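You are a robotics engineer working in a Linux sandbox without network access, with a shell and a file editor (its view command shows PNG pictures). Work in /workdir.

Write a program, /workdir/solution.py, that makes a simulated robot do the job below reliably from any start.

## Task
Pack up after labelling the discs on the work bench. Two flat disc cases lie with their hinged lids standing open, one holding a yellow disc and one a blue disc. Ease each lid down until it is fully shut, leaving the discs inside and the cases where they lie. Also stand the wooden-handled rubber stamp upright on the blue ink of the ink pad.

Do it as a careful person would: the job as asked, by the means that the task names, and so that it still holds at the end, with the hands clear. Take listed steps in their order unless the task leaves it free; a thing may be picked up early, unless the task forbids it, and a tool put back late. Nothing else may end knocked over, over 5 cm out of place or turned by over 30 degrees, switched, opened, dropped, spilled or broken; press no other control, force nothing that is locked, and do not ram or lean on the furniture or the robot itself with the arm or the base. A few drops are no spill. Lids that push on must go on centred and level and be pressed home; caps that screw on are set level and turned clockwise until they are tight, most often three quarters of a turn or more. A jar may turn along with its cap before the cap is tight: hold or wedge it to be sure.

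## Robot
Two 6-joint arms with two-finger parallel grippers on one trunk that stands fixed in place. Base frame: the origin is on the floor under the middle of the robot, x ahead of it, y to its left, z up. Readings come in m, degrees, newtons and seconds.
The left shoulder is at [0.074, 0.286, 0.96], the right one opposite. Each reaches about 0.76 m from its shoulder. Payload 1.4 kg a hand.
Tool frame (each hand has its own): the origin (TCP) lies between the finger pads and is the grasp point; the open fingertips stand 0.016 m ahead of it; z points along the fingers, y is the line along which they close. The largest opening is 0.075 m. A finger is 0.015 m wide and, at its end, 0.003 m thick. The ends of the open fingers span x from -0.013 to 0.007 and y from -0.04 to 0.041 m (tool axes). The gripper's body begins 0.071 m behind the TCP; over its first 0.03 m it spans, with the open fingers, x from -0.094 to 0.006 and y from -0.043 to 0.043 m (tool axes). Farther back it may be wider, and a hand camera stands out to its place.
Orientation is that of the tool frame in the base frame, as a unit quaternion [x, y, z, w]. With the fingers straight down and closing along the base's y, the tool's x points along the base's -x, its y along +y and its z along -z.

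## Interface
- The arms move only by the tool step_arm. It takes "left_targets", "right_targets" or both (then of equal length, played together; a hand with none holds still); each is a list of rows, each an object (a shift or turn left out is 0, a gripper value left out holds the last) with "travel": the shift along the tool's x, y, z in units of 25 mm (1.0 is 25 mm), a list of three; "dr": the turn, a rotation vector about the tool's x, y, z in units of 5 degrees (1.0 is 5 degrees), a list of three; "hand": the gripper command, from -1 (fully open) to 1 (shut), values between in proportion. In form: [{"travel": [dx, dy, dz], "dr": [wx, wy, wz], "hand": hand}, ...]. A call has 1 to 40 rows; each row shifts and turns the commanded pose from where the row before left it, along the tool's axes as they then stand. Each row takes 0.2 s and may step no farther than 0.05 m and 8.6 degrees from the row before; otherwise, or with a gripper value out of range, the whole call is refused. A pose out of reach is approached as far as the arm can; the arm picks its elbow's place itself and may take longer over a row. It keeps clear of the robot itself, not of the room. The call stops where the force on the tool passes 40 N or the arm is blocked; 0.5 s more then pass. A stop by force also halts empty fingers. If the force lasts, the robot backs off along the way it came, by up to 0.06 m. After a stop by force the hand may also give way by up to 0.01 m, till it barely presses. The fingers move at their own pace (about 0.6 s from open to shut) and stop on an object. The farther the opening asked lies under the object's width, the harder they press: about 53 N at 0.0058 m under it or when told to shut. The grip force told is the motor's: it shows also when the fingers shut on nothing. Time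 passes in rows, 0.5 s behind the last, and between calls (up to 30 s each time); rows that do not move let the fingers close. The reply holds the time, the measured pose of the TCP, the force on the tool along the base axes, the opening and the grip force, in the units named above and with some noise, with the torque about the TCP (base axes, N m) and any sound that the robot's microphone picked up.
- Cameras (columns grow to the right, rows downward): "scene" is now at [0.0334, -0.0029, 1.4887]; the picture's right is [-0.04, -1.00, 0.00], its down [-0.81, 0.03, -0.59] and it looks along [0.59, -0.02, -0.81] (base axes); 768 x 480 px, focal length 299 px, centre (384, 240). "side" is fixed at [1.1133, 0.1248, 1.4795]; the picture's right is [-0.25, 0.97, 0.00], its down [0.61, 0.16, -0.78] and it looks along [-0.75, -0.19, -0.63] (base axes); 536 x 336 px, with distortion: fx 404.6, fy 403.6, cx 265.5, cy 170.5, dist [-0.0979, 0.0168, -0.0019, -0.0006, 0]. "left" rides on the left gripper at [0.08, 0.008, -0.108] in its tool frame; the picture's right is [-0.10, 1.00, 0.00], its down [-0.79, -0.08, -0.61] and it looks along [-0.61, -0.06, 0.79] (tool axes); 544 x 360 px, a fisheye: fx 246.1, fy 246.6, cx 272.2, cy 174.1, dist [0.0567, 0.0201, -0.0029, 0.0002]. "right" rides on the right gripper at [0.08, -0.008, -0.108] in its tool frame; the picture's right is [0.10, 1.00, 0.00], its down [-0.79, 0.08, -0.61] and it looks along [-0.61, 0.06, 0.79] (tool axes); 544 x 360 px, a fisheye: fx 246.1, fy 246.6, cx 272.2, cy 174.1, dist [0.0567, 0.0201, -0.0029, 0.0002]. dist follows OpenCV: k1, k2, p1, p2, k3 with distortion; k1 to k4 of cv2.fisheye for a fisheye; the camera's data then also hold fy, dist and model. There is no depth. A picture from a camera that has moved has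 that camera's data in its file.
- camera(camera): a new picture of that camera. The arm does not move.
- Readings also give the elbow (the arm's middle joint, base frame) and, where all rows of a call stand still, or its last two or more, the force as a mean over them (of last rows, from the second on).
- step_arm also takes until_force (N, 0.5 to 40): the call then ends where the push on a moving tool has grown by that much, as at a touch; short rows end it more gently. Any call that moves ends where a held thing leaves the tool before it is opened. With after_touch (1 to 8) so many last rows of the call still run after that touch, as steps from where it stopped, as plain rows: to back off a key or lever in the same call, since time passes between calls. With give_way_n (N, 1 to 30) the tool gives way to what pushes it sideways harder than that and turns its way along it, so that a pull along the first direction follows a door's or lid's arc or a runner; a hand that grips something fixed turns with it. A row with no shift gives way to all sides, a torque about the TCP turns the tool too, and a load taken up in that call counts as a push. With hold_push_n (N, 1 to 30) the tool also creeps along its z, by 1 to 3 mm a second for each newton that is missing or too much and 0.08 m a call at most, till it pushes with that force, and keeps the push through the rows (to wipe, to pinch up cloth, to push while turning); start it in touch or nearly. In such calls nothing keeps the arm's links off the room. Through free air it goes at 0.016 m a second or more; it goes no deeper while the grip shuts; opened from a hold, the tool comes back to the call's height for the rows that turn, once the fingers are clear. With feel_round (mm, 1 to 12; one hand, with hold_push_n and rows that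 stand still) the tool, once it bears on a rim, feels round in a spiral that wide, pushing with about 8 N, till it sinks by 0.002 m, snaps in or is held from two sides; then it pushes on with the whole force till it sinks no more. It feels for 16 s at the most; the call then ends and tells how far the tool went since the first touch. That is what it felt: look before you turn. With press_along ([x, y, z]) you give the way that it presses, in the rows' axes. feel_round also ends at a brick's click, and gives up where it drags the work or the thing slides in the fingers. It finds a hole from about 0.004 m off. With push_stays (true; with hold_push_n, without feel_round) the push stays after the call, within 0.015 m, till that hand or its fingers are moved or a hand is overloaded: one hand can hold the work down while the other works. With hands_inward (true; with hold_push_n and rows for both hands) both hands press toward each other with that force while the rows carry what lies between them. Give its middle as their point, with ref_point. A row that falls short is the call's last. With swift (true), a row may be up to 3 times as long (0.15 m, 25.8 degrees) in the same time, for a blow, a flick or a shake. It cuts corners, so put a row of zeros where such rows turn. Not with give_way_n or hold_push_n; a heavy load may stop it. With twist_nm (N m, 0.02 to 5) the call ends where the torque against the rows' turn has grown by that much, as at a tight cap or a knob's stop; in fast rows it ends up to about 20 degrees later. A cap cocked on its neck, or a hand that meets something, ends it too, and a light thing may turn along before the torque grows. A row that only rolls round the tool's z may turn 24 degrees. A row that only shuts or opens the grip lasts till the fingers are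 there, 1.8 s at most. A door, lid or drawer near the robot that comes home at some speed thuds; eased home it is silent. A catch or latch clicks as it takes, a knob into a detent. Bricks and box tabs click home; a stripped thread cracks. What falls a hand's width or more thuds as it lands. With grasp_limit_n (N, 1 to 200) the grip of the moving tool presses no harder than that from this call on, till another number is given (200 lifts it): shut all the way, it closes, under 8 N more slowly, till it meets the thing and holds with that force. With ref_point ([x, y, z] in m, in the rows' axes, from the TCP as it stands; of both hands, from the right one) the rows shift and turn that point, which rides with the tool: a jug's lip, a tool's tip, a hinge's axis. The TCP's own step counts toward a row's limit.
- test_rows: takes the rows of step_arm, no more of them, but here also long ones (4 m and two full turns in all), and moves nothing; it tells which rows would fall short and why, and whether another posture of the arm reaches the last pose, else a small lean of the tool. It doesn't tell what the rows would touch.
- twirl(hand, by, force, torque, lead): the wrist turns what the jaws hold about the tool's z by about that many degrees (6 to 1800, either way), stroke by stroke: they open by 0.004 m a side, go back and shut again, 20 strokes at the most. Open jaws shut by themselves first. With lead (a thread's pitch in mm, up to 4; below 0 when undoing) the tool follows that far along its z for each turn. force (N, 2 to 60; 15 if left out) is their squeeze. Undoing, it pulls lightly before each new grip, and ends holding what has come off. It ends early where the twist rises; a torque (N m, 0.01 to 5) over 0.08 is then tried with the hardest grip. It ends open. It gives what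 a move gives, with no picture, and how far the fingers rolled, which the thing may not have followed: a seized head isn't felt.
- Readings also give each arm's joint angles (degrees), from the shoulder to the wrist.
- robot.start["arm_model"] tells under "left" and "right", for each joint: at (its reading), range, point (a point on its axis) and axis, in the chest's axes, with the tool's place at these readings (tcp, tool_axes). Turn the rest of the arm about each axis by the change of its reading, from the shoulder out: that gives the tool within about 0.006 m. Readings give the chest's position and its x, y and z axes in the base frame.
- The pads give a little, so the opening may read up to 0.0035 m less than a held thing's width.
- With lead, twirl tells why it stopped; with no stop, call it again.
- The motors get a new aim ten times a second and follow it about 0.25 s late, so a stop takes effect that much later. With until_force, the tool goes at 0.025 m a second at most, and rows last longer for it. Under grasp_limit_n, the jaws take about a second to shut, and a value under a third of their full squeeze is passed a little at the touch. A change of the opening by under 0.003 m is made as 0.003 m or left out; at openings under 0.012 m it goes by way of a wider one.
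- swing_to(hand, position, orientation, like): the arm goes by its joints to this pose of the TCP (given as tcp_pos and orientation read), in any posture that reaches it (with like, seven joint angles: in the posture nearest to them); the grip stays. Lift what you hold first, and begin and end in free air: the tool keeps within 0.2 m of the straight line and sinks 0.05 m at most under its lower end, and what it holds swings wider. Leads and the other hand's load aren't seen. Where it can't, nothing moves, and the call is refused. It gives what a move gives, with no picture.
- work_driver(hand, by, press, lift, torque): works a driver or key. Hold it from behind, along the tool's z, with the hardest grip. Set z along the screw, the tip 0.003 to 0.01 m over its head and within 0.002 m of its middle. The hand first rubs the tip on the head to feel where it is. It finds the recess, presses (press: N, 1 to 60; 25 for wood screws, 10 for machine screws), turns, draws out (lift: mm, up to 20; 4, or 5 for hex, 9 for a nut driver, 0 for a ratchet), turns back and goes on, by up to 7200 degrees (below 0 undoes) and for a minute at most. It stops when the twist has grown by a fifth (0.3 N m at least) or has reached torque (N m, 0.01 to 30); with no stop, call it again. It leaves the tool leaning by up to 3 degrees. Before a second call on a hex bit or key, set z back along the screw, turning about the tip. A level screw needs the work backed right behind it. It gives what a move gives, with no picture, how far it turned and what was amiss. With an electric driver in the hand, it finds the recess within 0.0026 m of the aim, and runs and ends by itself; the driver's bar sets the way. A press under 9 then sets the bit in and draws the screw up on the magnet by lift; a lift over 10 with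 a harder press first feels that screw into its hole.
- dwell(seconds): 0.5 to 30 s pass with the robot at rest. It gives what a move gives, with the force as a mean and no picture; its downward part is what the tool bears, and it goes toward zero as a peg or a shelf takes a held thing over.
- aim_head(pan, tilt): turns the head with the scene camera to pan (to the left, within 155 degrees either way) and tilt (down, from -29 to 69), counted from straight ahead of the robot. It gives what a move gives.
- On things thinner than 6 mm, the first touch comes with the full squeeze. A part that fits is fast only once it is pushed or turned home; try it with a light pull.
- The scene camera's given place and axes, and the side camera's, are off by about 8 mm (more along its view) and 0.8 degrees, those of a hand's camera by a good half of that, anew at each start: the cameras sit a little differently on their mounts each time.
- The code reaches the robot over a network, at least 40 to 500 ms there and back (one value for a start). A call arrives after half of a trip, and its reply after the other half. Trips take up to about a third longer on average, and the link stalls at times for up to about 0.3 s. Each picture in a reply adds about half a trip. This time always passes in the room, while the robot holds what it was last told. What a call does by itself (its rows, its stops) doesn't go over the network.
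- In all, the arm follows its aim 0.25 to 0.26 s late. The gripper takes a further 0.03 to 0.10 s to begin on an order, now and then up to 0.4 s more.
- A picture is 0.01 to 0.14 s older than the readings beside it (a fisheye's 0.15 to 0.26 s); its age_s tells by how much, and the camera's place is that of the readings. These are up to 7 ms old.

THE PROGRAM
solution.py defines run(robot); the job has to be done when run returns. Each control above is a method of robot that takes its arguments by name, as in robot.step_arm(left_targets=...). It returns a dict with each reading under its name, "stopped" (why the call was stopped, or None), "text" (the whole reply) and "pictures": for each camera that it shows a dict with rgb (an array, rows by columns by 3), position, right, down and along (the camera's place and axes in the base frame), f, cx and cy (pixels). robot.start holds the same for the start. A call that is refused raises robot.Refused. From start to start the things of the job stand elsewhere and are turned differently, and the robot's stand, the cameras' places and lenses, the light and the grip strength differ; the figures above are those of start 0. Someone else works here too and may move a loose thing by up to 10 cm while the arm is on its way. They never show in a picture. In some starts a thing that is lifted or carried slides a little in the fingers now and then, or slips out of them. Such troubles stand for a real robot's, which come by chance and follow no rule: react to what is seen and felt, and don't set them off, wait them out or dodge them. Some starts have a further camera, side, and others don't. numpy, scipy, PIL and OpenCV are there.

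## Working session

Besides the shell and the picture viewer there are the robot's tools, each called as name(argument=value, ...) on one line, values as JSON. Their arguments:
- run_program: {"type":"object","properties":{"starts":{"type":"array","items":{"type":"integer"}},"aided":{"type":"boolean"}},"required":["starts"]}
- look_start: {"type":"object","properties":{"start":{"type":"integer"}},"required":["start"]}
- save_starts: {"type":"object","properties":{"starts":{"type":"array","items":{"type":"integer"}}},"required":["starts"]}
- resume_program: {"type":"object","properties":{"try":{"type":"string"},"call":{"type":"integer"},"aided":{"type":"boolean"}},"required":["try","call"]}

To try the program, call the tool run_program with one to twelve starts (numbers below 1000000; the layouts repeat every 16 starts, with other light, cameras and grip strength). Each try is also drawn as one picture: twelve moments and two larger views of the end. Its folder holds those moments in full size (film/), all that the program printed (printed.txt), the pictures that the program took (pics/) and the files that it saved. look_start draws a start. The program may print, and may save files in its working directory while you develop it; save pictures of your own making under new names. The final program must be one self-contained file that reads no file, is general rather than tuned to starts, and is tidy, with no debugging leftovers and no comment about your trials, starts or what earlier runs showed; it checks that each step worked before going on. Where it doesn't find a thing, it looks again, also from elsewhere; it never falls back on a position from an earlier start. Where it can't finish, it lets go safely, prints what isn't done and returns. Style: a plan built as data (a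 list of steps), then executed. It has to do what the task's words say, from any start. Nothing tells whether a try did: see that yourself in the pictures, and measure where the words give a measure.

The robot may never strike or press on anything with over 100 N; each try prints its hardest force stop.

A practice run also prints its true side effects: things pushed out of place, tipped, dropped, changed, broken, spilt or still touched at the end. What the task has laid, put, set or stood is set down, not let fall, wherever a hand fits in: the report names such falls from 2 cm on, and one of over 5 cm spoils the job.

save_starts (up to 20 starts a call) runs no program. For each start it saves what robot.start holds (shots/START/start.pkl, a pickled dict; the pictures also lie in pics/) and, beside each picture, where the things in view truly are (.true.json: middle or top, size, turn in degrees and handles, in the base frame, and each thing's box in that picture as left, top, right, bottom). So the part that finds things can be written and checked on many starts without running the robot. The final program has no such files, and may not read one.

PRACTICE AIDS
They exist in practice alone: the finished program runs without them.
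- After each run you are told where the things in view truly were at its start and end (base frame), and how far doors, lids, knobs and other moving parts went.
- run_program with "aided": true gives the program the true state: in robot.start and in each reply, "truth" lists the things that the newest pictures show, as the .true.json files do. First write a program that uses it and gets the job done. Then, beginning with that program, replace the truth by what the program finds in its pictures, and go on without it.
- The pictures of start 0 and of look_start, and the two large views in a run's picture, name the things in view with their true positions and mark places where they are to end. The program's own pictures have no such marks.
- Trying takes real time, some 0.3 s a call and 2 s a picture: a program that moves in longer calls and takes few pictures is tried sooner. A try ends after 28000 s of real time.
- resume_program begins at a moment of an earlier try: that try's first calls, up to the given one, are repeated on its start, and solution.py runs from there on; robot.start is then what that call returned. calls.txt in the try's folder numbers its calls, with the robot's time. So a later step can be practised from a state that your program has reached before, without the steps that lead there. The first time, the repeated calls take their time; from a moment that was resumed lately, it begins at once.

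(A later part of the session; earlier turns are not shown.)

View /workdir/runs/034_start252/film.png

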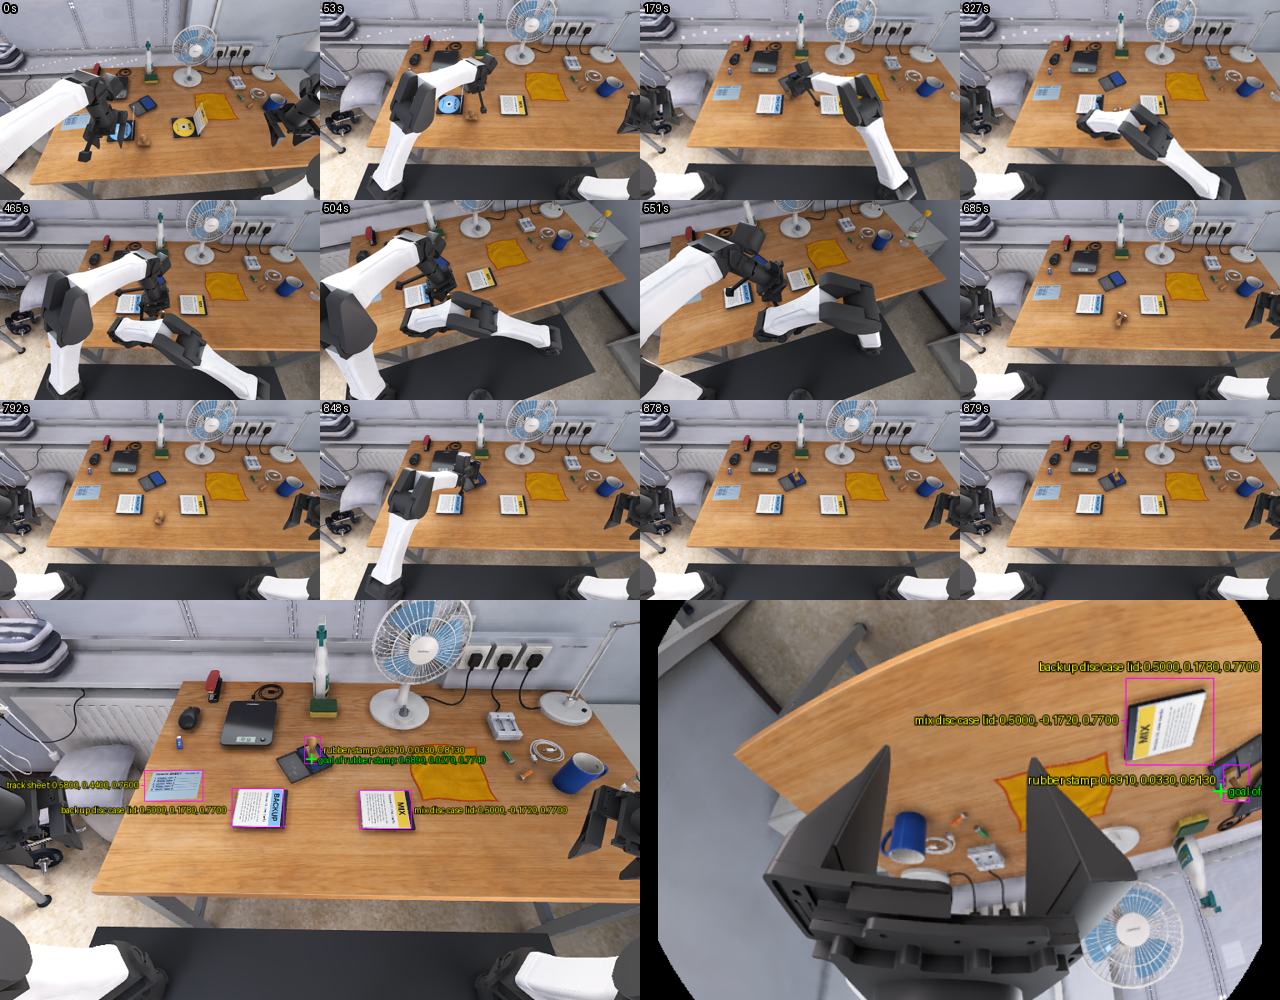

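```bash
cd /workdir && cat build.sh && wc -l src/*.py && cat src/a_head.py src/c_arm.py
```

```text
#!/bin/sh
cd /workdir; cat src/a_head.py src/b_vision.py src/c_arm.py src/d_plan.py src/e_job.py > clean.py
if [ "$1" = clean ]; then cp clean.py solution.py; else cat clean.py src/x_log.py "$@" > solution.py; fi
python3 -m py_compile solution.py && wc -l solution.py
  149 src/a_head.py
    3 src/b_stub.py
  484 src/b_vision.py
  216 src/c_arm.py
  168 src/d_plan.py
   54 src/e_aided.py
   19 src/e_exp.py
  327 src/e_job.py
    1 src/x_cases.py
   17 src/x_drop.py
   55 src/x_log.py
    6 src/x_resume.py
 1499 total
"""Shut the two disc cases and stand the rubber stamp on the ink of the ink pad.

Poses are 4 x 4 matrices in the base frame; lengths are in metres, angles in degrees.
Things are found by fitting their outlines to pictures: roughly with the head camera, then
closely with the camera of the hand that works on them.
"""
import itertools
import math
from collections import namedtuple
from functools import partial

import cv2
import numpy as np
from scipy.spatial.transform import Rotation

BENCH_Z = 0.76
WORK_AREA = ((0.20, 0.84), (-0.42, 0.42))

# A case's frame lies on the bench under the middle of its disc, y pointing away from the hinge.
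DISC_RADIUS, DISC_Z = 0.060, 0.005
CASE_BOX = ((-0.0625, -0.079, 0.0), (0.0625, 0.063, 0.012))
OPEN_CASE_BOX = ((-0.0625, -0.095, 0.0), (0.0625, 0.063, 0.14))
HINGE_Y, HINGE_Z, LID_LENGTH, LID_OPEN = -0.066, 0.010, 0.129, 100.0

# The ink's frame lies in the middle of the ink, x along its long side, y away from the pad's lid.
INK_HALF, INK_Z = (0.052, 0.0312), 0.014
PAD_BOX = ((-0.055, -0.036, -INK_Z), (0.055, 0.036, 0.001))
PAD_LID_BOX = ((-0.055, -0.108, -INK_Z), (0.055, -0.036, -0.008))

# The stamp's frame lies in the middle of its sole, x along the block, z up the handle.
BLOCK_HALF, BLOCK_Z, SOLE_HALF = (0.031, 0.015), (0.004, 0.015), (0.0295, 0.0135)
KNOB_Z, KNOB_WIDTH, STAMP_MIDDLE = 0.061, 0.030, (0.0, 0.0, 0.035)
STAMP_BOX = ((-0.031, -0.016, 0.0), (0.031, 0.016, 0.078))
STAMP_HULL = np.array([(x * half_x, y * half_y, z) for x in (-1, 1) for y in (-1, 1) for half_x, half_y, z in
                       ((*BLOCK_HALF, 0.0), (*BLOCK_HALF, BLOCK_Z[1]), (0.015, 0.015, KNOB_Z))])


class Setback(Exception):
    """An attempt at a step cannot go on."""


# ---------------------------------------------------------------- geometry

def shift(x=0.0, y=0.0, z=0.0):
    """Pure translation; arrays give a stack of poses."""
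    offsets = np.stack(np.broadcast_arrays(x, y, z), -1)
    poses = np.broadcast_to(np.eye(4), offsets.shape[:-1] + (4, 4)).copy()
    poses[..., :3, 3] = offsets
    return poses


def turn(axis, angle):
    """Pure rotation about the axis "x", "y" or "z"; an array gives a stack of poses."""
    angle = np.radians(angle)
    i, j = {"x": (1, 2), "y": (2, 0), "z": (0, 1)}[axis]
    poses = np.broadcast_to(np.eye(4), angle.shape + (4, 4)).copy()
    poses[..., i, i] = poses[..., j, j] = np.cos(angle)
    poses[..., j, i], poses[..., i, j] = np.sin(angle), -np.sin(angle)
    return poses


def spun(point, twist):
    """Rotation about a point by a rotation vector."""
    pose = shift(*point)
    pose[:3, :3] = Rotation.from_rotvec(twist, degrees=True).as_matrix()
    return pose @ shift(*-np.asarray(point))


def circle(count):
    """Points spread evenly round the level unit circle."""
    angles = np.linspace(0, 2 * np.pi, count, endpoint=False)
    return np.c_[np.cos(angles), np.sin(angles), np.zeros(count)]


def place(pose):
    return pose[..., :3, 3]


def heading(pose):
    return math.degrees(math.atan2(pose[1, 0], pose[0, 0]))


def wrap(angle, period=360.0):
    return (angle + period / 2) % period - period / 2


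def carry(pose, points):
    """Points given in the pose's frame, expressed in the base frame."""
    return points @ np.swapaxes(pose[..., :3, :3], -1, -2) + pose[..., None, :3, 3]


def lowest(stamp):
    """Height of the stamp's lowest point."""
    return carry(stamp, STAMP_HULL)[..., 2].min(-1)


def upright(stamp):
    return stamp[2, 2] > 0.7


def resting(attitude, spot):
    """The stamp in this attitude with its middle over the spot and its lowest point as high."""
    middle = place(attitude @ shift(*STAMP_MIDDLE))
    return shift(spot[0] - middle[..., 0], spot[1] - middle[..., 1], spot[2] - lowest(attitude)) @ attitude


def twist_to(start, end):
    """The rotation vector, in base axes, that turns one pose like the other."""
    return Rotation.from_matrix(end[..., :3, :3] @ start[:3, :3].T).as_rotvec(degrees=True)


def knob_of(stamp):
    return place(stamp @ shift(z=KNOB_Z))


def apart(a, b):
    """Horizontal distance between two poses."""
    return float(np.linalg.norm((place(a) - place(b))[:2]))


def between(start, end, step, swing):
    """Poses that lead straight from start to end in steps of at most that length and angle."""
    twist = Rotation.from_matrix(start[:3, :3].T @ end[:3, :3]).as_rotvec()
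    way = place(end) - place(start)
    count = max(1, math.ceil(max(np.linalg.norm(way) / step,
                                 np.degrees(np.linalg.norm(twist)) / swing) - 1e-6))
    share = np.arange(1, count + 1)[:, None] / count
    poses = shift(*(place(start) + share * way).T)
    poses[:, :3, :3] = start[:3, :3] @ Rotation.from_rotvec(share * twist).as_matrix()
    return poses


def distance_to(points, obstacles):
    """Distance from each point to the nearest of the (pose, box) obstacles."""
    distance = np.full(points.shape[:-1], np.inf)
    for pose, (low, high) in obstacles:
        local = (points - place(pose)) @ pose[:3, :3]
        distance = np.minimum(distance, np.linalg.norm(local - np.clip(local, low, high), axis=-1))
    return distance


def pointing(azimuth, tilt):
    """Tool orientation: jaws level, fingers tilted from straight down toward the azimuth."""
    return turn("z", azimuth) @ turn("y", 180.0 - np.asarray(tilt, float))


STANDING, LYING = np.eye(4), (turn("x", 90.0), turn("y", 107.0))


# ---------------------------------------------------------------- the arms

UPPER_ARM, FOREARM, FOREARM_BEND, WRIST_LINK = 0.264, 0.2522, 13.76, 0.074
SHOULDER_OUT, SHOULDER_Z, TOOL_FROM_WRIST = 0.02, 0.96, (0.044, 0.0, 0.166)
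# The elbow is kept well bent: a nearly straight arm holds its height badly.
JOINT_RANGE = np.array([(-140, 140), (-88, 118), (36, 175), (-88, 88), (-88, 88), (-118, 118)], float)
LEAST_ELBOW = 31.0
TRUNK = (np.eye(4), ((-0.2, -0.45, 0.0), (0.165, 0.45, 0.852)))
FULL_OPENING, FINGERTIP, TRAVEL_Z = 0.075, 0.016, 1.0

# Spheres (x, y, z, radius) in the tool frame that cover the gripper's body and its camera.
BODY = np.array([(0.087, 0, -0.118, 0.020), (0.055, 0, -0.125, 0.012), (0.02, 0, -0.125, 0.012),
                 (-0.044, 0, -0.13, 0.036), (-0.044, 0, -0.18, 0.04), (-0.044, 0, -0.24, 0.05)]
                + [(x, y, -0.087, 0.018) for x in (-0.008, -0.044, -0.08) for y in (-0.034, 0.034)])
# The same for a finger, y counted outward from its pad.
FINGER_SPHERES = np.array([(0.004, 0.001, 0.013, 0.003), (-0.005, 0.001, 0.013, 0.003),
                           (0.002, 0.002, -0.002, 0.005), (-0.014, 0.002, -0.002, 0.005),
                           (-0.003, 0.005, -0.028, 0.010), (-0.029, 0.005, -0.028, 0.008),
                           (-0.008, 0.010, -0.055, 0.014), (-0.045, 0.008, -0.055, 0.014)])


def hand(opening):
    """The spheres that cover the whole hand at this opening."""
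    finger = FINGER_SPHERES + (0, opening / 2, 0, 0)
    return np.r_[BODY, finger, finger * (1, -1, 1, 1)]


def clearance(tools, spheres, obstacles):
    """Least distance from the spheres, at each tool pose, to the bench, the trunk and the obstacles."""
    centres = carry(tools, spheres[:, :3])
    room = np.minimum(centres[..., 2] - BENCH_Z, distance_to(centres, [TRUNK, *obstacles]))
    return (room - spheres[:, 3]).min(-1)


class Link:
    """The robot's controls, with its newest readings and the sounds that it has heard."""

    def __init__(self, robot):
        self.robot, self.readings, self.sounds = robot, dict(robot.start), []
        self.cameras = set(robot.start.get("pictures", ()))

    def call(self, control, **arguments):
        try:
            reply = getattr(self.robot, control)(**arguments)
        except self.robot.Refused as refusal:
            raise Setback(f"{control} was refused: {refusal}") from refusal
        self.readings.update(reply)
        if reply.get("heard"):
            self.sounds.append(str(reply["heard"]))
        return reply

    def heard(self, sound):
        return any(sound in heard for heard in self.sounds)

    def picture(self, camera):
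        return Picture(self.call("camera", camera=camera)["pictures"][camera])


class Arm:
    """One arm: its kinematics, the pose that it was last told (aim) and its moves."""

    def __init__(self, link, side):
        self.link, self.side = link, side
        sign = 1 if side == "left" else -1
        self.mount = np.array([0.06, 0.3 * sign, SHOULDER_Z])
        self.rest = shift(0.24, 0.45 * sign, 1.02) @ pointing(25 * sign, 12)
        self.lookout = shift(0.36, 0.1 * sign, 1.0) @ pointing(-15 * sign, 10)
        self.aim = self.pose
        self.fingers = Match(0.6, np.eye(4))  # where the hand's camera sees them, in the tool frame
        self.droop = np.zeros(3)              # how the hand is truly turned from its reading

    @property
    def pose(self):
        pose = shift(*self.link.readings[f"{self.side}_tcp_pos"])
        pose[:3, :3] = Rotation.from_quat(self.link.readings[f"{self.side}_orientation"]).as_matrix()
        return pose

    @property
    def gap(self):
        return self.link.readings[f"{self.side}_finger_gap"]

    @property
    def holding(self):
        return 0.008 < self.gap < 0.07 and self.link.readings[f"{self.side}_finger_force"] > 5

    @property
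    def hindered(self):
        """Whether the hand stays farther from its aim than friction and sag explain."""
        lag = place(self.pose) - place(self.aim)
        return lag[2] > 0.014 or np.linalg.norm(lag[:2]) > 0.012

    def picture(self):
        """A picture from the hand, with the camera placed by how it sees the hand's own fingers."""
        picture, tool = self.link.picture(self.side), self.pose
        if self.gap > 0.07:
            seen = search_fingers(picture, tool, self.gap)
            if seen.score > self.fingers.score:
                self.fingers = Match(seen.score, np.linalg.inv(tool) @ seen.pose)
        picture.shift_camera(spun(place(tool), self.droop) @ tool @ np.linalg.inv(tool @ self.fingers.pose))
        return picture

    def joints(self, tools):
        """Joint angles for tool poses; the elbow is straight where a pose lies out of reach."""
        wrist = place(tools @ shift(*-np.array(TOOL_FROM_WRIST))) - self.mount
        yaw = np.degrees(np.arctan2(wrist[..., 1], wrist[..., 0]))
        m = turn("z", -yaw) @ tools @ turn("y", -90)
        pitch = np.arctan2(-m[..., 2, 0], m[..., 0, 0])
        sway = np.arcsin(np.clip(m[..., 1, 0], -1, 1))
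        roll = np.arctan2(-m[..., 1, 2], m[..., 1, 1])
        out = np.hypot(wrist[..., 0], wrist[..., 1]) - SHOULDER_OUT - WRIST_LINK * np.cos(pitch)
        up = wrist[..., 2] + WRIST_LINK * np.sin(pitch)
        fold = np.arccos(np.clip((out ** 2 + up ** 2 - UPPER_ARM ** 2 - FOREARM ** 2)
                                 / (2 * UPPER_ARM * FOREARM), -1, 1))
        shoulder = np.degrees(np.arctan2(out, up) - np.arctan2(FOREARM * np.sin(fold),
                                                               UPPER_ARM + FOREARM * np.cos(fold)))
        elbow = np.degrees(fold) + FOREARM_BEND
        return np.stack([yaw, shoulder, elbow, wrap(np.degrees(pitch) + 90 - shoulder - elbow),
                         np.degrees(sway), np.degrees(roll)], -1)

    def tools(self, joints):
        """Tool poses for joint angles."""
        yaw, shoulder, elbow, pitch, sway, roll = np.moveaxis(joints, -1, 0)
        return (shift(*self.mount) @ turn("z", yaw) @ shift(x=SHOULDER_OUT) @ turn("y", shoulder)
                @ shift(z=UPPER_ARM) @ turn("y", elbow - FOREARM_BEND) @ shift(z=FOREARM)
                @ turn("y", pitch + FOREARM_BEND - 90) @ shift(x=WRIST_LINK) @ turn("z", sway)
                @ turn("x", roll) @ turn("y", 90) @ shift(*TOOL_FROM_WRIST))

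    def slack(self, tools):
        """How far the tightest joint stays from its limit at each tool pose."""
        joints = self.joints(tools)
        spare = np.minimum(joints - JOINT_RANGE[:, 0], JOINT_RANGE[:, 1] - joints)
        return (spare * (1, 1, 1, 1, 0.7, 1)).min(-1)

    def drawn_in(self, pose, distances):
        """The pose moved level toward the shoulder by each of the distances."""
        yaw = math.radians(self.joints(pose)[0])
        return shift(-distances * math.cos(yaw), -distances * math.sin(yaw)) @ pose

    def within_reach(self, pose):
        nearer = self.drawn_in(pose, np.arange(0.0, 0.1, 0.001))
        return nearer[np.argmax(self.joints(nearer)[:, 2] > LEAST_ELBOW)]

    def follow(self, poses, step=0.03, swing=6.0, opening=None, **options):
        """Lead the aim through the poses; tells why the arm was stopped, or None."""
        path = [self.aim]
        for pose in poses:
            path.extend(between(path[-1], self.within_reach(pose), step, swing))
        for first in range(0, len(path) - 1, 40):
            part, rows = path[first:first + 41], []
            for before, after in zip(part, part[1:]):
                change = np.linalg.inv(before) @ after
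                twist = Rotation.from_matrix(change[:3, :3]).as_rotvec(degrees=True)
                rows.append({"travel": (place(change) / 0.025).tolist(), "dr": (twist / 5).tolist()})
                if opening is not None:
                    rows[-1]["hand"] = 1 - 2 * opening / FULL_OPENING
            stopped = self.link.call("step_arm", **{f"{self.side}_targets": rows}, **options)["stopped"]
            self.aim = self.pose if stopped else part[-1]
            if stopped:
                return stopped
        return None

    def move(self, poses, **options):
        stopped = self.follow(poses, **options)
        if stopped:
            raise Setback(f"the {self.side} arm was stopped: {stopped}")

    def reach(self, poses, tolerance=0.002, step=0.012, **options):
        """Lead the measured pose through the poses, aiming past them by what the soft joints lag."""
        for _ in range(4):
            lag = shift(*np.clip(place(self.aim) - place(self.pose), -0.018, 0.018))
            self.move(lag @ np.array([*poses, poses[-1]]), step=step, swing=4.0, **options)
            poses = poses[-1:]
            if self.hindered or np.linalg.norm(place(poses[-1]) - place(self.pose)) < tolerance:
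                break

    def grip(self, opening, rows=4, **options):
        self.move([self.aim] * rows, opening=opening, **options)

    def touch_down(self, least, most, firmness=2):
        """Sink in short steps until the hand rests on something; tells whether it does.

        Before it has sunk by the least depth, or while it hangs under its aim, a halt may be the
        joints' friction.
        """
        top, halts = self.pose[2, 3], 0
        while top - self.pose[2, 3] < most:
            before = self.pose[2, 3]
            if self.follow([shift(z=-0.003) @ self.aim] * 2):
                return True
            halts = halts + 1 if before - self.pose[2, 3] < 0.001 else 0
            if halts >= (firmness if self.aim[2, 3] < self.pose[2, 3] < top - least else 7):
                return True
        return False

    def overhead(self, pose):
        """Joint angles at travelling height over the pose, drawn in as far as the reach needs."""
        distances = np.array(sorted(np.arange(-0.07, 0.26, 0.01), key=abs))
        raised = shift(z=max(0.0, TRAVEL_Z - pose[2, 3])) @ self.drawn_in(pose, distances)
        slack = self.slack(raised)
        return np.clip(self.joints(raised[np.argmax(slack > min(12.0, slack.max() - 0.1))]), *JOINT_RANGE.T)

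    def travel(self, target, opening=None):
        """Rise, swing over by the joints and come down to the target."""
        self.droop = np.zeros(3)
        first, last = self.overhead(self.aim), self.overhead(target)
        arc = self.tools(np.linspace(first, last, 2 + int(np.abs(last - first).max() / 5)))
        arc[1:-1, 2, 3] = np.maximum(arc[1:-1, 2, 3], TRAVEL_Z)
        self.move([*arc, target], step=0.04, swing=8.0, opening=opening)
        if np.linalg.norm(place(self.pose) - place(target)) > 0.04:
            self.aim = self.pose
            raise Setback(f"the {self.side} arm fell short")

    def park(self):
        if np.linalg.norm(place(self.aim) - place(self.rest)) > 0.02:
            self.travel(self.rest)
```

```bash
cd /workdir && cat src/d_plan.py src/e_job.py
```

```text
# ---------------------------------------------------------------- choosing the moves

PUSH_RADIUS, PUSH_END = 0.095, 13.0
CARRY_HEIGHT, STAND_OFF, NARROW_OPENING = 0.036, 0.075, 0.046

Push = namedtuple("Push", "arm attitude")
Transfer = namedtuple("Transfer", "arm grasp target cost")


def combinations(*values):
    return (grid.ravel() for grid in np.meshgrid(*values))


def push_path(case, attitude):
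    """Tool poses that take the shut fingertips from behind the lid along its arc."""
    angles = np.radians(np.linspace(90, PUSH_END, 12))
    y = HINGE_Y + np.r_[-0.07, PUSH_RADIUS * np.cos(angles)]
    z = HINGE_Z + np.r_[PUSH_RADIUS, PUSH_RADIUS * np.sin(angles)]
    tips = place(case @ shift(0, y, z))
    return shift(*tips.T) @ attitude[..., None, :, :] @ shift(z=-FINGERTIP)


def plan_push(arms, case, obstacles):
    """The arm and tool attitude that follow the lid's arc with most room to spare."""
    azimuth, tilt = combinations(np.arange(-180, 180, 5), np.arange(15, 61, 5))
    attitudes = pointing(azimuth, tilt)
    paths = push_path(case, attitudes)
    lean_in = attitudes[:, :3, 2] @ case[:3, 1]
    room = clearance(paths, hand(0.0), obstacles).min(-1)
    options = []
    for arm in arms:
        slack = arm.slack(np.concatenate([shift(z=0.06) @ paths[:, :1], paths], 1)).min(-1)
        cost = (np.maximum(0, 16 - slack) / 8 + np.maximum(0, 0.025 - room) / 0.008
                + np.abs(lean_in - 0.25) * 3 + tilt / 60)
        cost[(slack < 3) | (room < 0.008) | (lean_in < -0.1)] = np.inf
        options.append((cost.min(), Push(arm, attitudes[cost.argmin()])))
    cost, push = min(options, key=lambda option: option[0])
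    if not np.isfinite(cost):
        raise Setback("no hand can follow the lid's arc")
    return push


def backed_off(tool, distance):
    """The tool drawn back along its fingers, and raised a little."""
    return shift(z=0.3 * distance) @ tool @ shift(z=-distance)


def carried(stamp):
    """The stamp at carrying height: over the flat things, yet with no long way to fall."""
    return shift(z=BENCH_Z + CARRY_HEIGHT - lowest(stamp)) @ stamp


def carry_path(start, end, step, swing):
    """Poses of the stamp at carrying height, its knob going straight from start to end."""
    knob = shift(z=KNOB_Z)
    way = between(start @ knob, end @ knob, step, swing) @ np.linalg.inv(knob)
    return carried(np.concatenate([[start], way]))


def stamp_grasps(stamp):
    """Tool poses in the stamp's frame that pinch it with level jaws, with a cost for each.

    Deep pinches of the knob from the side are best. Where the stamp lies on the bench, shallow
    ones serve, or a pinch of a corner of the block that stays clear of the handle.
    """
    around, tilt, depth = combinations(np.arange(0, 360, 5), np.arange(-120, 121, 3), (0.003, -0.006))
    knob = shift(z=KNOB_Z) @ pointing(around, tilt) @ shift(0.003, 0.0, depth)
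    knob_cost = ((np.abs(tilt) - 45) / 30) ** 2 + 1.5 * (tilt < 0) + 4.0 * (depth < 0)
    around, roll, x, y, depth = combinations(np.arange(0, 360, 5), (-90, 90), (-0.021, 0.021), (-0.01, 0.01),
                                             (-0.005, -0.011))
    block = shift(x, y, BLOCK_Z[1] / 2) @ turn("z", around) @ turn("x", roll) @ shift(z=depth)
    spheres = hand(NARROW_OPENING)
    room = (stamp_distance(carry(block, spheres[:, :3])) - spheres[:, 3]).min(-1)
    grasps, cost = np.r_[knob, block[room > 0.008]], np.r_[knob_cost, 6.0 - 200 * depth[room > 0.008]]
    level = np.abs(grasps[:, :3, 1] @ stamp[2, :3]) < 0.32
    return grasps[level], cost[level]


def strain(arm, tools, opening, obstacles):
    """Cost of each series of tool poses: joints near their limits, the hand near other things."""
    cost = np.full(len(tools), np.inf)
    slack = arm.slack(tools).min(-1)
    within = slack > 3
    room = clearance(tools[within], hand(opening), obstacles).min(-1)
    cost[within] = np.where(room < 0.003, np.inf, (np.maximum(0, 25 - slack[within]) / 12) ** 2
                            + (np.maximum(0, 0.025 - room) / 0.01) ** 2)
    return cost


def handling_strain(arm, stamp, grasps, opening, obstacles):
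    """Cost of taking or leaving the stamp at this pose with each grasp."""
    tools = stamp @ grasps
    return strain(arm, np.stack([tools, backed_off(tools, STAND_OFF), shift(z=0.01) @ carried(stamp) @ grasps], 1),
                  opening, obstacles)


def delivery_strain(arm, stamp, target, grasps, obstacles):
    """Cost of carrying the stamp to the target and leaving it there, with each grasp."""
    cost = handling_strain(arm, target, grasps, FULL_OPENING, obstacles)
    able = np.isfinite(cost)
    if able.any():
        way = carry_path(stamp, target, 0.06, 20.0) @ grasps[able, None]
        cost[able] += 0.25 * strain(arm, way, KNOB_WIDTH, obstacles)
    return cost


def plan_transfer(arms, stamp, targets, obstacles, failed=()):
    """The easiest way, if any, to take the stamp to one of the (pose, cost) targets.

    Tool poses like those that have failed are shunned. The hand cannot be levelled by the sight of
    a lying stamp, so there its body needs more room.
    """
    grasps, preference = stamp_grasps(stamp)
    tools = stamp @ grasps
    for tool in failed:
        preference += 8.0 * ((np.linalg.norm(place(tools) - place(tool), axis=1) < 0.02)
                             & (np.linalg.norm(twist_to(tool, tools), axis=1) < 15))
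    if not upright(stamp):
        preference += (np.maximum(0, 0.03 - clearance(tools, BODY, obstacles)) / 0.005) ** 2
    options = []
    for arm in arms:
        taking = preference + handling_strain(arm, stamp, grasps, NARROW_OPENING, obstacles)
        able = np.isfinite(taking)
        for target, extra in targets if able.any() else ():
            cost = taking[able] + extra + delivery_strain(arm, stamp, target, grasps[able], obstacles)
            if np.isfinite(cost.min()):
                options.append(Transfer(arm, grasps[able][cost.argmin()], target, float(cost.min())))
    return min(options, key=lambda option: option.cost, default=None)


def ink_targets(ink):
    """Poses that put the whole sole on the ink, with a cost for being askew."""
    return [(ink @ turn("z", flip + skew), (skew / 6) ** 2) for flip in (0, 180) for skew in (0, -6, 6, -12, 12)]


def bench_poses(stamp, attitude, obstacles, count):
    """The stamp in this attitude, turned all ways, on so many bare spots before the robot."""
    spots = np.array([(x, y, BENCH_Z) for x in np.arange(0.36, 0.57, 0.05) for y in np.arange(-0.15, 0.16, 0.05)])
    cost = np.linalg.norm(spots - place(stamp), axis=1) + 20 * np.maximum(0, 0.07 - distance_to(spots, obstacles))
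    return [resting(turn("z", angle) @ attitude, spot) for spot in spots[np.argsort(cost)[:count]]
            for angle in range(0, 360, 30)]


def plan_route(takers, stamp, arms, ink, obstacles, failed):
    """A transfer by one of the takers onto the ink. Where that is too hard, the stamp is first
    stood on the bench, or even laid there anew, such that any of the arms can go on from there."""
    lying = max((side @ turn("z", flip) for side in LYING for flip in (0, 180)),
                key=lambda attitude: attitude[2, :3] @ stamp[2, :3])
    targets = ink_targets(ink)
    best = plan_transfer(takers, stamp, targets, obstacles, failed)
    for attitude, bearable in ((STANDING, 12), (lying, 35))[:1 if upright(stamp) else 2]:
        if best is None or best.cost > bearable:
            onward = [(pose, plan_transfer(arms, pose, targets, obstacles))
                      for pose in bench_poses(stamp, attitude, obstacles, 3)]
            targets = [(pose, transfer.cost + 5) for pose, transfer in onward if transfer]
            options = filter(None, (best, plan_transfer(takers, stamp, targets, obstacles, failed)))
            best = min(options, key=lambda option: option.cost, default=None)
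    return best


def plan_stamp_move(takers, stamp, arms, ink, obstacles, failed):
    """The stamp's next transfer. Ink that seems just out of reach may truly lie a little nearer."""
    for nearer in (0.0, 0.015, 0.03):
        transfer = plan_route(takers, stamp, arms, shift(x=-nearer) @ ink, obstacles, failed)
        if transfer:
            return transfer
    raise Setback("no hand can take the stamp to the ink")

# ---------------------------------------------------------------- what the robot knows of the bench

HEAD_VIEWS = ((0, 55), (18, 48), (-18, 62))
COLOURS = ("yellow", "blue")


class Job:
    """The robot at the bench, with what it has seen and done there so far."""

    def __init__(self, robot):
        self.link = Link(robot)
        self.arms = [Arm(self.link, side) for side in ("left", "right")]
        self.head_view = self.before_stamp = None
        self.cases, self.latched, self.failed_grasps = {}, set(), []

    def head_picture(self, view=HEAD_VIEWS[0]):
        if view != self.head_view:
            self.link.call("aim_head", pan=view[0], tilt=view[1])
            self.head_view = view
        return self.link.picture("scene")

    def views(self):
        """Pictures of the bench from one place after another."""
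        for view in HEAD_VIEWS:
            yield self.head_picture(view)
        if "side" in self.link.cameras:
            yield self.link.picture("side")
        for arm in self.arms:
            arm.travel(arm.lookout)
            picture = arm.picture()
            arm.park()
            yield picture

    def find(self, what, finder, first=None):
        """Look, in the given picture first, until the finder tells where the thing is."""
        for picture in itertools.chain([first] if first else [], self.views()):
            pose = finder(picture)
            if pose is not None:
                return pose
        raise Setback(f"{what} is not to be seen")

    def obstacles(self, ink=None, stamp=None, but=None):
        things = [(case, CASE_BOX if colour in self.latched else OPEN_CASE_BOX)
                  for colour, case in self.cases.items() if colour != but]
        things += [(ink, PAD_BOX), (ink, PAD_LID_BOX), (stamp, STAMP_BOX)]
        return [(pose, box) for pose, box in things if pose is not None]

    def check_cameras(self):
        """Let each hand's camera see the open fingers against the bench."""
        for arm in self.arms:
            arm.picture()

    def clear_hands(self):
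        """Set down whatever is held, draw back from the bench and park."""
        for arm in self.arms:
            if arm.holding:
                arm.touch_down(0.01, 0.06)
            if 0.004 < arm.gap < KNOB_WIDTH + 0.005:
                arm.grip(NARROW_OPENING)
            if arm.pose[2, 3] < BENCH_Z + 0.14:
                arm.follow([backed_off(arm.pose, STAND_OFF)], step=0.012)
            arm.park()


# ---------------------------------------------------------------- shutting a case

def shut_lid(job, colour):
    """Lead the lid down along its arc with the shut fingertips, until its catch takes."""
    picture = job.head_picture()
    for disc in COLOURS:
        case = find_open_case(picture, disc)
        if case is not None:
            job.cases[disc] = case
            job.latched.discard(disc)
    if colour not in job.cases:
        job.cases[colour] = job.find(f"the {colour} disc", partial(find_open_case, colour=colour))
    case = job.cases[colour]
    arm, attitude = plan_push(job.arms, case, job.obstacles(find_ink(picture), find_stamp(picture), but=colour))
    path = push_path(case, attitude)

    arm.travel(shift(z=0.09) @ path[0], opening=0.0)
    for pose in (arm.aim, path[0]):
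        arm.move([pose, pose], step=0.02)
        seen = find_open_case(job.head_picture(), colour)
        if seen is not None and apart(seen, case) > 0.015:
            raise Setback("the case has been moved")

    job.link.sounds.clear()
    arm.move(path[1:], step=0.007)
    for _ in range(4):
        if not job.link.heard("click"):
            job.link.call("dwell", seconds=1.0)
    if job.link.heard("click") or arm.touch_down(0.008, 0.04, firmness=6):
        job.latched.add(colour)


def lid_is_shut(job, colour):
    return colour in job.latched and find_open_case(job.head_picture(), colour) is None


# ---------------------------------------------------------------- moving the stamp

GRIP_FORCE, HOVER, CLOSE_SCORE = 30.0, 0.02, 0.46


def sight_stamp(arm, expected, grasp, reach, turns=(0,)):
    """Where the hand's camera sees the resting stamp that it is to take with this grasp.

    A slight lean of a standing stamp is the soft arm's, not its own, and levels the hand.
    A lying stamp fades into its own shadow and shows no clear lean.
    """
    model, tilt, least = (CLOSE_STAMP, 8.0, CLOSE_SCORE) if upright(expected) else (LYING_STAMP, 4.0, 0.38)
    match = search_near(arm.picture(), model, expected, reach, turns, tilt=tilt)
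    if match.score < least or np.linalg.norm(knob_of(match.pose) - knob_of(expected)) > 0.05:
        raise Setback("the stamp is not where it was")
    lean = twist_to(expected, match.pose) * (1, 1, 0)
    if not upright(expected):
        return spun(place(match.pose @ grasp), -lean) @ match.pose
    if np.linalg.norm(arm.droop - lean) > 14:
        return match.pose
    arm.droop = arm.droop - lean
    return spun(place(arm.pose), -lean) @ match.pose


def take_stamp(arm, stamp, grasp, opening):
    """Close in on the stamp look by look, pinch it and tell where it then is."""
    for distance in (STAND_OFF, 0.03, 0.0, 0.0, 0.0, 0.0):
        arm.reach([backed_off(stamp @ grasp, distance)], opening=opening)
        if arm.hindered and distance:
            raise Setback("the hand has met something on its way to the stamp")
        stamp = sight_stamp(arm, stamp, grasp, 0.015)
        miss = np.linalg.norm(place(stamp @ grasp) - place(arm.pose))
        if miss < 0.0035 or arm.hindered:
            break
    if miss > 0.007:
        raise Setback("the fingers do not settle round the stamp")
    arm.grip(0.0, grasp_limit_n=GRIP_FORCE)
    if not arm.holding:
        raise Setback("the fingers missed the stamp")
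    return stamp


class Load:
    """The stamp in a hand: its pose in the tool's frame, and how far it truly sags under the readings."""

    def __init__(self, arm, stamp, sag):
        self.arm, self.in_tool, self.sag = arm, np.linalg.inv(arm.pose) @ stamp, sag

    @property
    def pose(self):
        return self.arm.pose @ self.in_tool

    @property
    def grasp(self):
        return np.linalg.inv(self.in_tool)

    def look(self):
        """A picture from the hand, in which the stamp is measured anew: it may have slid."""
        picture = self.arm.picture()
        if not self.arm.holding:
            raise Setback("the stamp slipped out of the fingers")
        turns, tilt = ((-24, -12, 0, 12, 24), 8.0) if upright(self.pose) else ((0,), 2.0)
        slid = search_near(picture, CLOSE_STAMP, self.pose, 0.012, turns, self.arm.pose[:3, 1], tilt)
        firm = refine(picture, CLOSE_STAMP, self.pose, self.pose, (0.001, 0.001, 0.001, 1.0, 1.0, 1.0))
        match = slid if slid.score > firm.score + 0.08 else firm
        if match.score > CLOSE_SCORE:
            self.in_tool = np.linalg.inv(self.arm.pose) @ match.pose
        return picture

    def lift(self):
        self.arm.reach([shift(z=self.sag) @ carried(self.pose) @ self.grasp], tolerance=0.005, step=0.008)
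        self.look()

    def carry_to(self, target, short=0.0):
        """Carry the stamp over the target, or stop short of it, back along the fingers."""
        end = shift(*-short * (target @ self.grasp)[:3, 2]) @ target
        path = shift(z=self.sag) @ carry_path(self.pose, end, 0.008, 3.0)
        self.arm.reach(path @ self.grasp, tolerance=0.008 if short else 0.005)

    def nudge_to(self, target, obstacles):
        """Correct the stamp's place over the target, and as much of its attitude as the room allows."""
        stamp, arm = self.pose, self.arm
        way = (place(target) + (0, 0, HOVER) - place(stamp)) * (1, 1, 0.5)
        for share in (1.0, 0.6, 0.3, 0.0):
            twist = spun(place(stamp), share * twist_to(stamp, target))
            landing = shift(*place(target) - place(stamp)) @ twist @ arm.pose
            if np.isfinite(strain(arm, landing[None, None], KNOB_WIDTH, obstacles)[0]):
                break
        arm.move([shift(*way) @ twist @ arm.aim] * 2, step=0.008, swing=3.0)

    def set_down(self, target):
        height = lowest(self.pose) - lowest(target)
        if not self.arm.touch_down(max(height - 0.008, 0.003), height + 0.03):
            raise Setback("the stamp found nothing to rest on")
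        self.arm.grip(FULL_OPENING)


def sight_ink(picture, expected, stamp, reach):
    """Where the hand's camera sees the ink past the held stamp, or None."""
    handle = np.concatenate([circle(8) * radius + (0, 0, z) for z, radius in zip(HANDLE_Z, HANDLE_R)])
    for part in (STAMP_HULL[STAMP_HULL[:, 2] < KNOB_Z], handle):
        picture.blank(INK.cue, carry(stamp, part))
    match = search_near(picture, INK, expected, reach, (-6, 0, 6))
    return match.pose if match.score > 0.42 else None


def retarget(load, ink, obstacles):
    """The easiest pose on the ink for the grasp in hand, else one on a bare spot of the bench."""
    spots = [(pose, 100.0) for pose in bench_poses(load.pose, STANDING, obstacles, 6)]
    cost, target = min(((extra + delivery_strain(load.arm, load.pose, pose, load.grasp[None], obstacles)[0], pose)
                        for pose, extra in ink_targets(ink) + spots), key=lambda option: option[0])
    if not np.isfinite(cost):
        raise Setback("the stamp cannot be taken anywhere with this grasp")
    return target


def deliver(job, load, target, ink, to_hand, patience=3):
    """Carry the stamp to the target, follow the ink if it is moved, centre the stamp and set it down.

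    The target and the ink are as the head sees them, the aim is the target as the hand sees it.
    The ink is first sighted from a little way off, since little of it shows under the stamp.
    """
    on_ink = turn("z", heading(target) - heading(ink)) if apart(target, ink) < 0.035 else None
    aim, doubt, tolerance = to_hand @ target, 0.035, 0.012
    nudge = partial(load.nudge_to, obstacles=job.obstacles(ink))
    for move in [partial(load.carry_to, short=0.05), load.carry_to] + [nudge] * 4:
        move(aim)
        picture = load.look()
        if on_ink is not None:
            seen = find_ink(job.head_picture(), least=0.48) if patience else None
            if seen is not None and (apart(seen, ink) > 0.015 or abs(wrap(heading(seen) - heading(ink), 180)) > 8):
                return deliver(job, load, retarget(load, seen, job.obstacles(seen)), seen, to_hand, patience - 1)
            close = sight_ink(picture, aim @ np.linalg.inv(on_ink), load.pose, doubt)
            if close is not None:
                aim = shift(*HOVER * close[:2, 2]) @ close @ on_ink  # the ink's normal is the true plumb line
                doubt, tolerance = 0.01, 0.005
                load.sag = max(-0.004, aim[2, 3] - target[2, 3])
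            elif doubt > 0.01:  # a stamp that hangs too low hides the ink
                aim, load.sag = shift(z=0.01) @ aim, load.sag + 0.01
        if apart(load.pose, aim) < tolerance and np.linalg.norm(twist_to(load.pose, aim)) < 7:
            break
    return load.set_down(aim)


def stand_stamp(job):
    """Take the stamp and stand it on the ink, or set it down on the way there."""
    picture = job.head_picture()
    if job.before_stamp is None:
        job.before_stamp = picture
    else:
        picture.compare(job.before_stamp)
    ink = job.find("the ink", find_ink, picture)
    obstacles = job.obstacles(ink)
    plan = partial(plan_stamp_move, arms=job.arms, ink=ink, obstacles=obstacles, failed=list(job.failed_grasps))
    found = job.find("the stamp", partial(find_stamp, things=obstacles), picture)
    middle = place(found @ shift(*STAMP_MIDDLE))
    arm, grasp, _, _ = plan(job.arms, found)
    job.failed_grasps.append(found @ grasp)  # until the stamp is in the hand
    arm.travel(backed_off(found @ grasp, STAND_OFF), opening=FULL_OPENING)
    arm.reach([arm.aim], tolerance=0.005)

    stamp = sight_stamp(arm, found, grasp, 0.035, (-24, -16, -8, 0, 8, 16, 24))
    found = resting(stamp, np.r_[middle[:2], lowest(found)])
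    farther = np.clip(stamp[0, 3] - found[0, 3], 0.0, 0.022)  # than the head sees it, and so is the ink
    _, grasp, target, _ = plan([arm], found, ink=shift(x=farther) @ ink)
    job.failed_grasps[-1] = found @ grasp
    if np.linalg.norm(twist_to(arm.aim, stamp @ grasp)) > 25:
        arm.travel(backed_off(stamp @ grasp, STAND_OFF))
        stamp = sight_stamp(arm, stamp, grasp, 0.035)
    widths = (NARROW_OPENING,) if grasp[2, 3] < BLOCK_Z[1] else (FULL_OPENING, 0.06, NARROW_OPENING)
    opening = max(widths, key=lambda width: min(0.012, round(clearance(found @ grasp, hand(width), obstacles), 3)))
    stamp = take_stamp(arm, stamp, grasp, opening)
    job.failed_grasps.pop()

    x, y, z = np.clip(place(stamp @ shift(*STAMP_MIDDLE)) - middle, (-0.022, -0.022, -0.003), 0.022)
    # The sag grows as the arm reaches out, and the posture for a lying stamp shows little of it.
    load = Load(arm, stamp, sag=1.5 * (z if upright(stamp) else max(z, 0.008)))
    load.lift()
    deliver(job, load, shift(x=-farther) @ target, ink, shift(x, y, load.sag))


def stamp_is_on_ink(job):
    for view in HEAD_VIEWS:
        picture = job.head_picture(view)
        ink = find_ink(picture)
        if ink is not None:
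            stamp = find_stamp_on_ink(picture, ink)
            return (stamp is not None and abs(stamp[0, 3]) < 0.018 and abs(stamp[1, 3]) < 0.013
                    and abs(wrap(heading(stamp), 180)) < 30)
    return False


# ---------------------------------------------------------------- the plan

Step = namedtuple("Step", "goal act check attempts")

PLAN = [
    Step("shut the case of the yellow disc",
         partial(shut_lid, colour="yellow"), partial(lid_is_shut, colour="yellow"), 3),
    Step("shut the case of the blue disc",
         partial(shut_lid, colour="blue"), partial(lid_is_shut, colour="blue"), 3),
    Step("stand the stamp on the ink", stand_stamp, stamp_is_on_ink, 12),
]


def attempt(action, job):
    """What the action gives, or None after telling what set it back."""
    try:
        return action(job)
    except Setback as setback:
        print(f"Setback: {setback}")
        return None


def run(robot):
    job = Job(robot)
    attempt(Job.check_cameras, job)
    attempt(Job.clear_hands, job)
    for step in PLAN:
        for _ in range(step.attempts):
            attempt(step.act, job)
            attempt(Job.clear_hands, job)
            if attempt(step.check, job):
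                break
    undone = [step.goal for step in PLAN if not attempt(step.check, job)]
    print("Not done: " + "; ".join(undone) if undone else "Both cases are shut and the stamp stands on the ink.")
```

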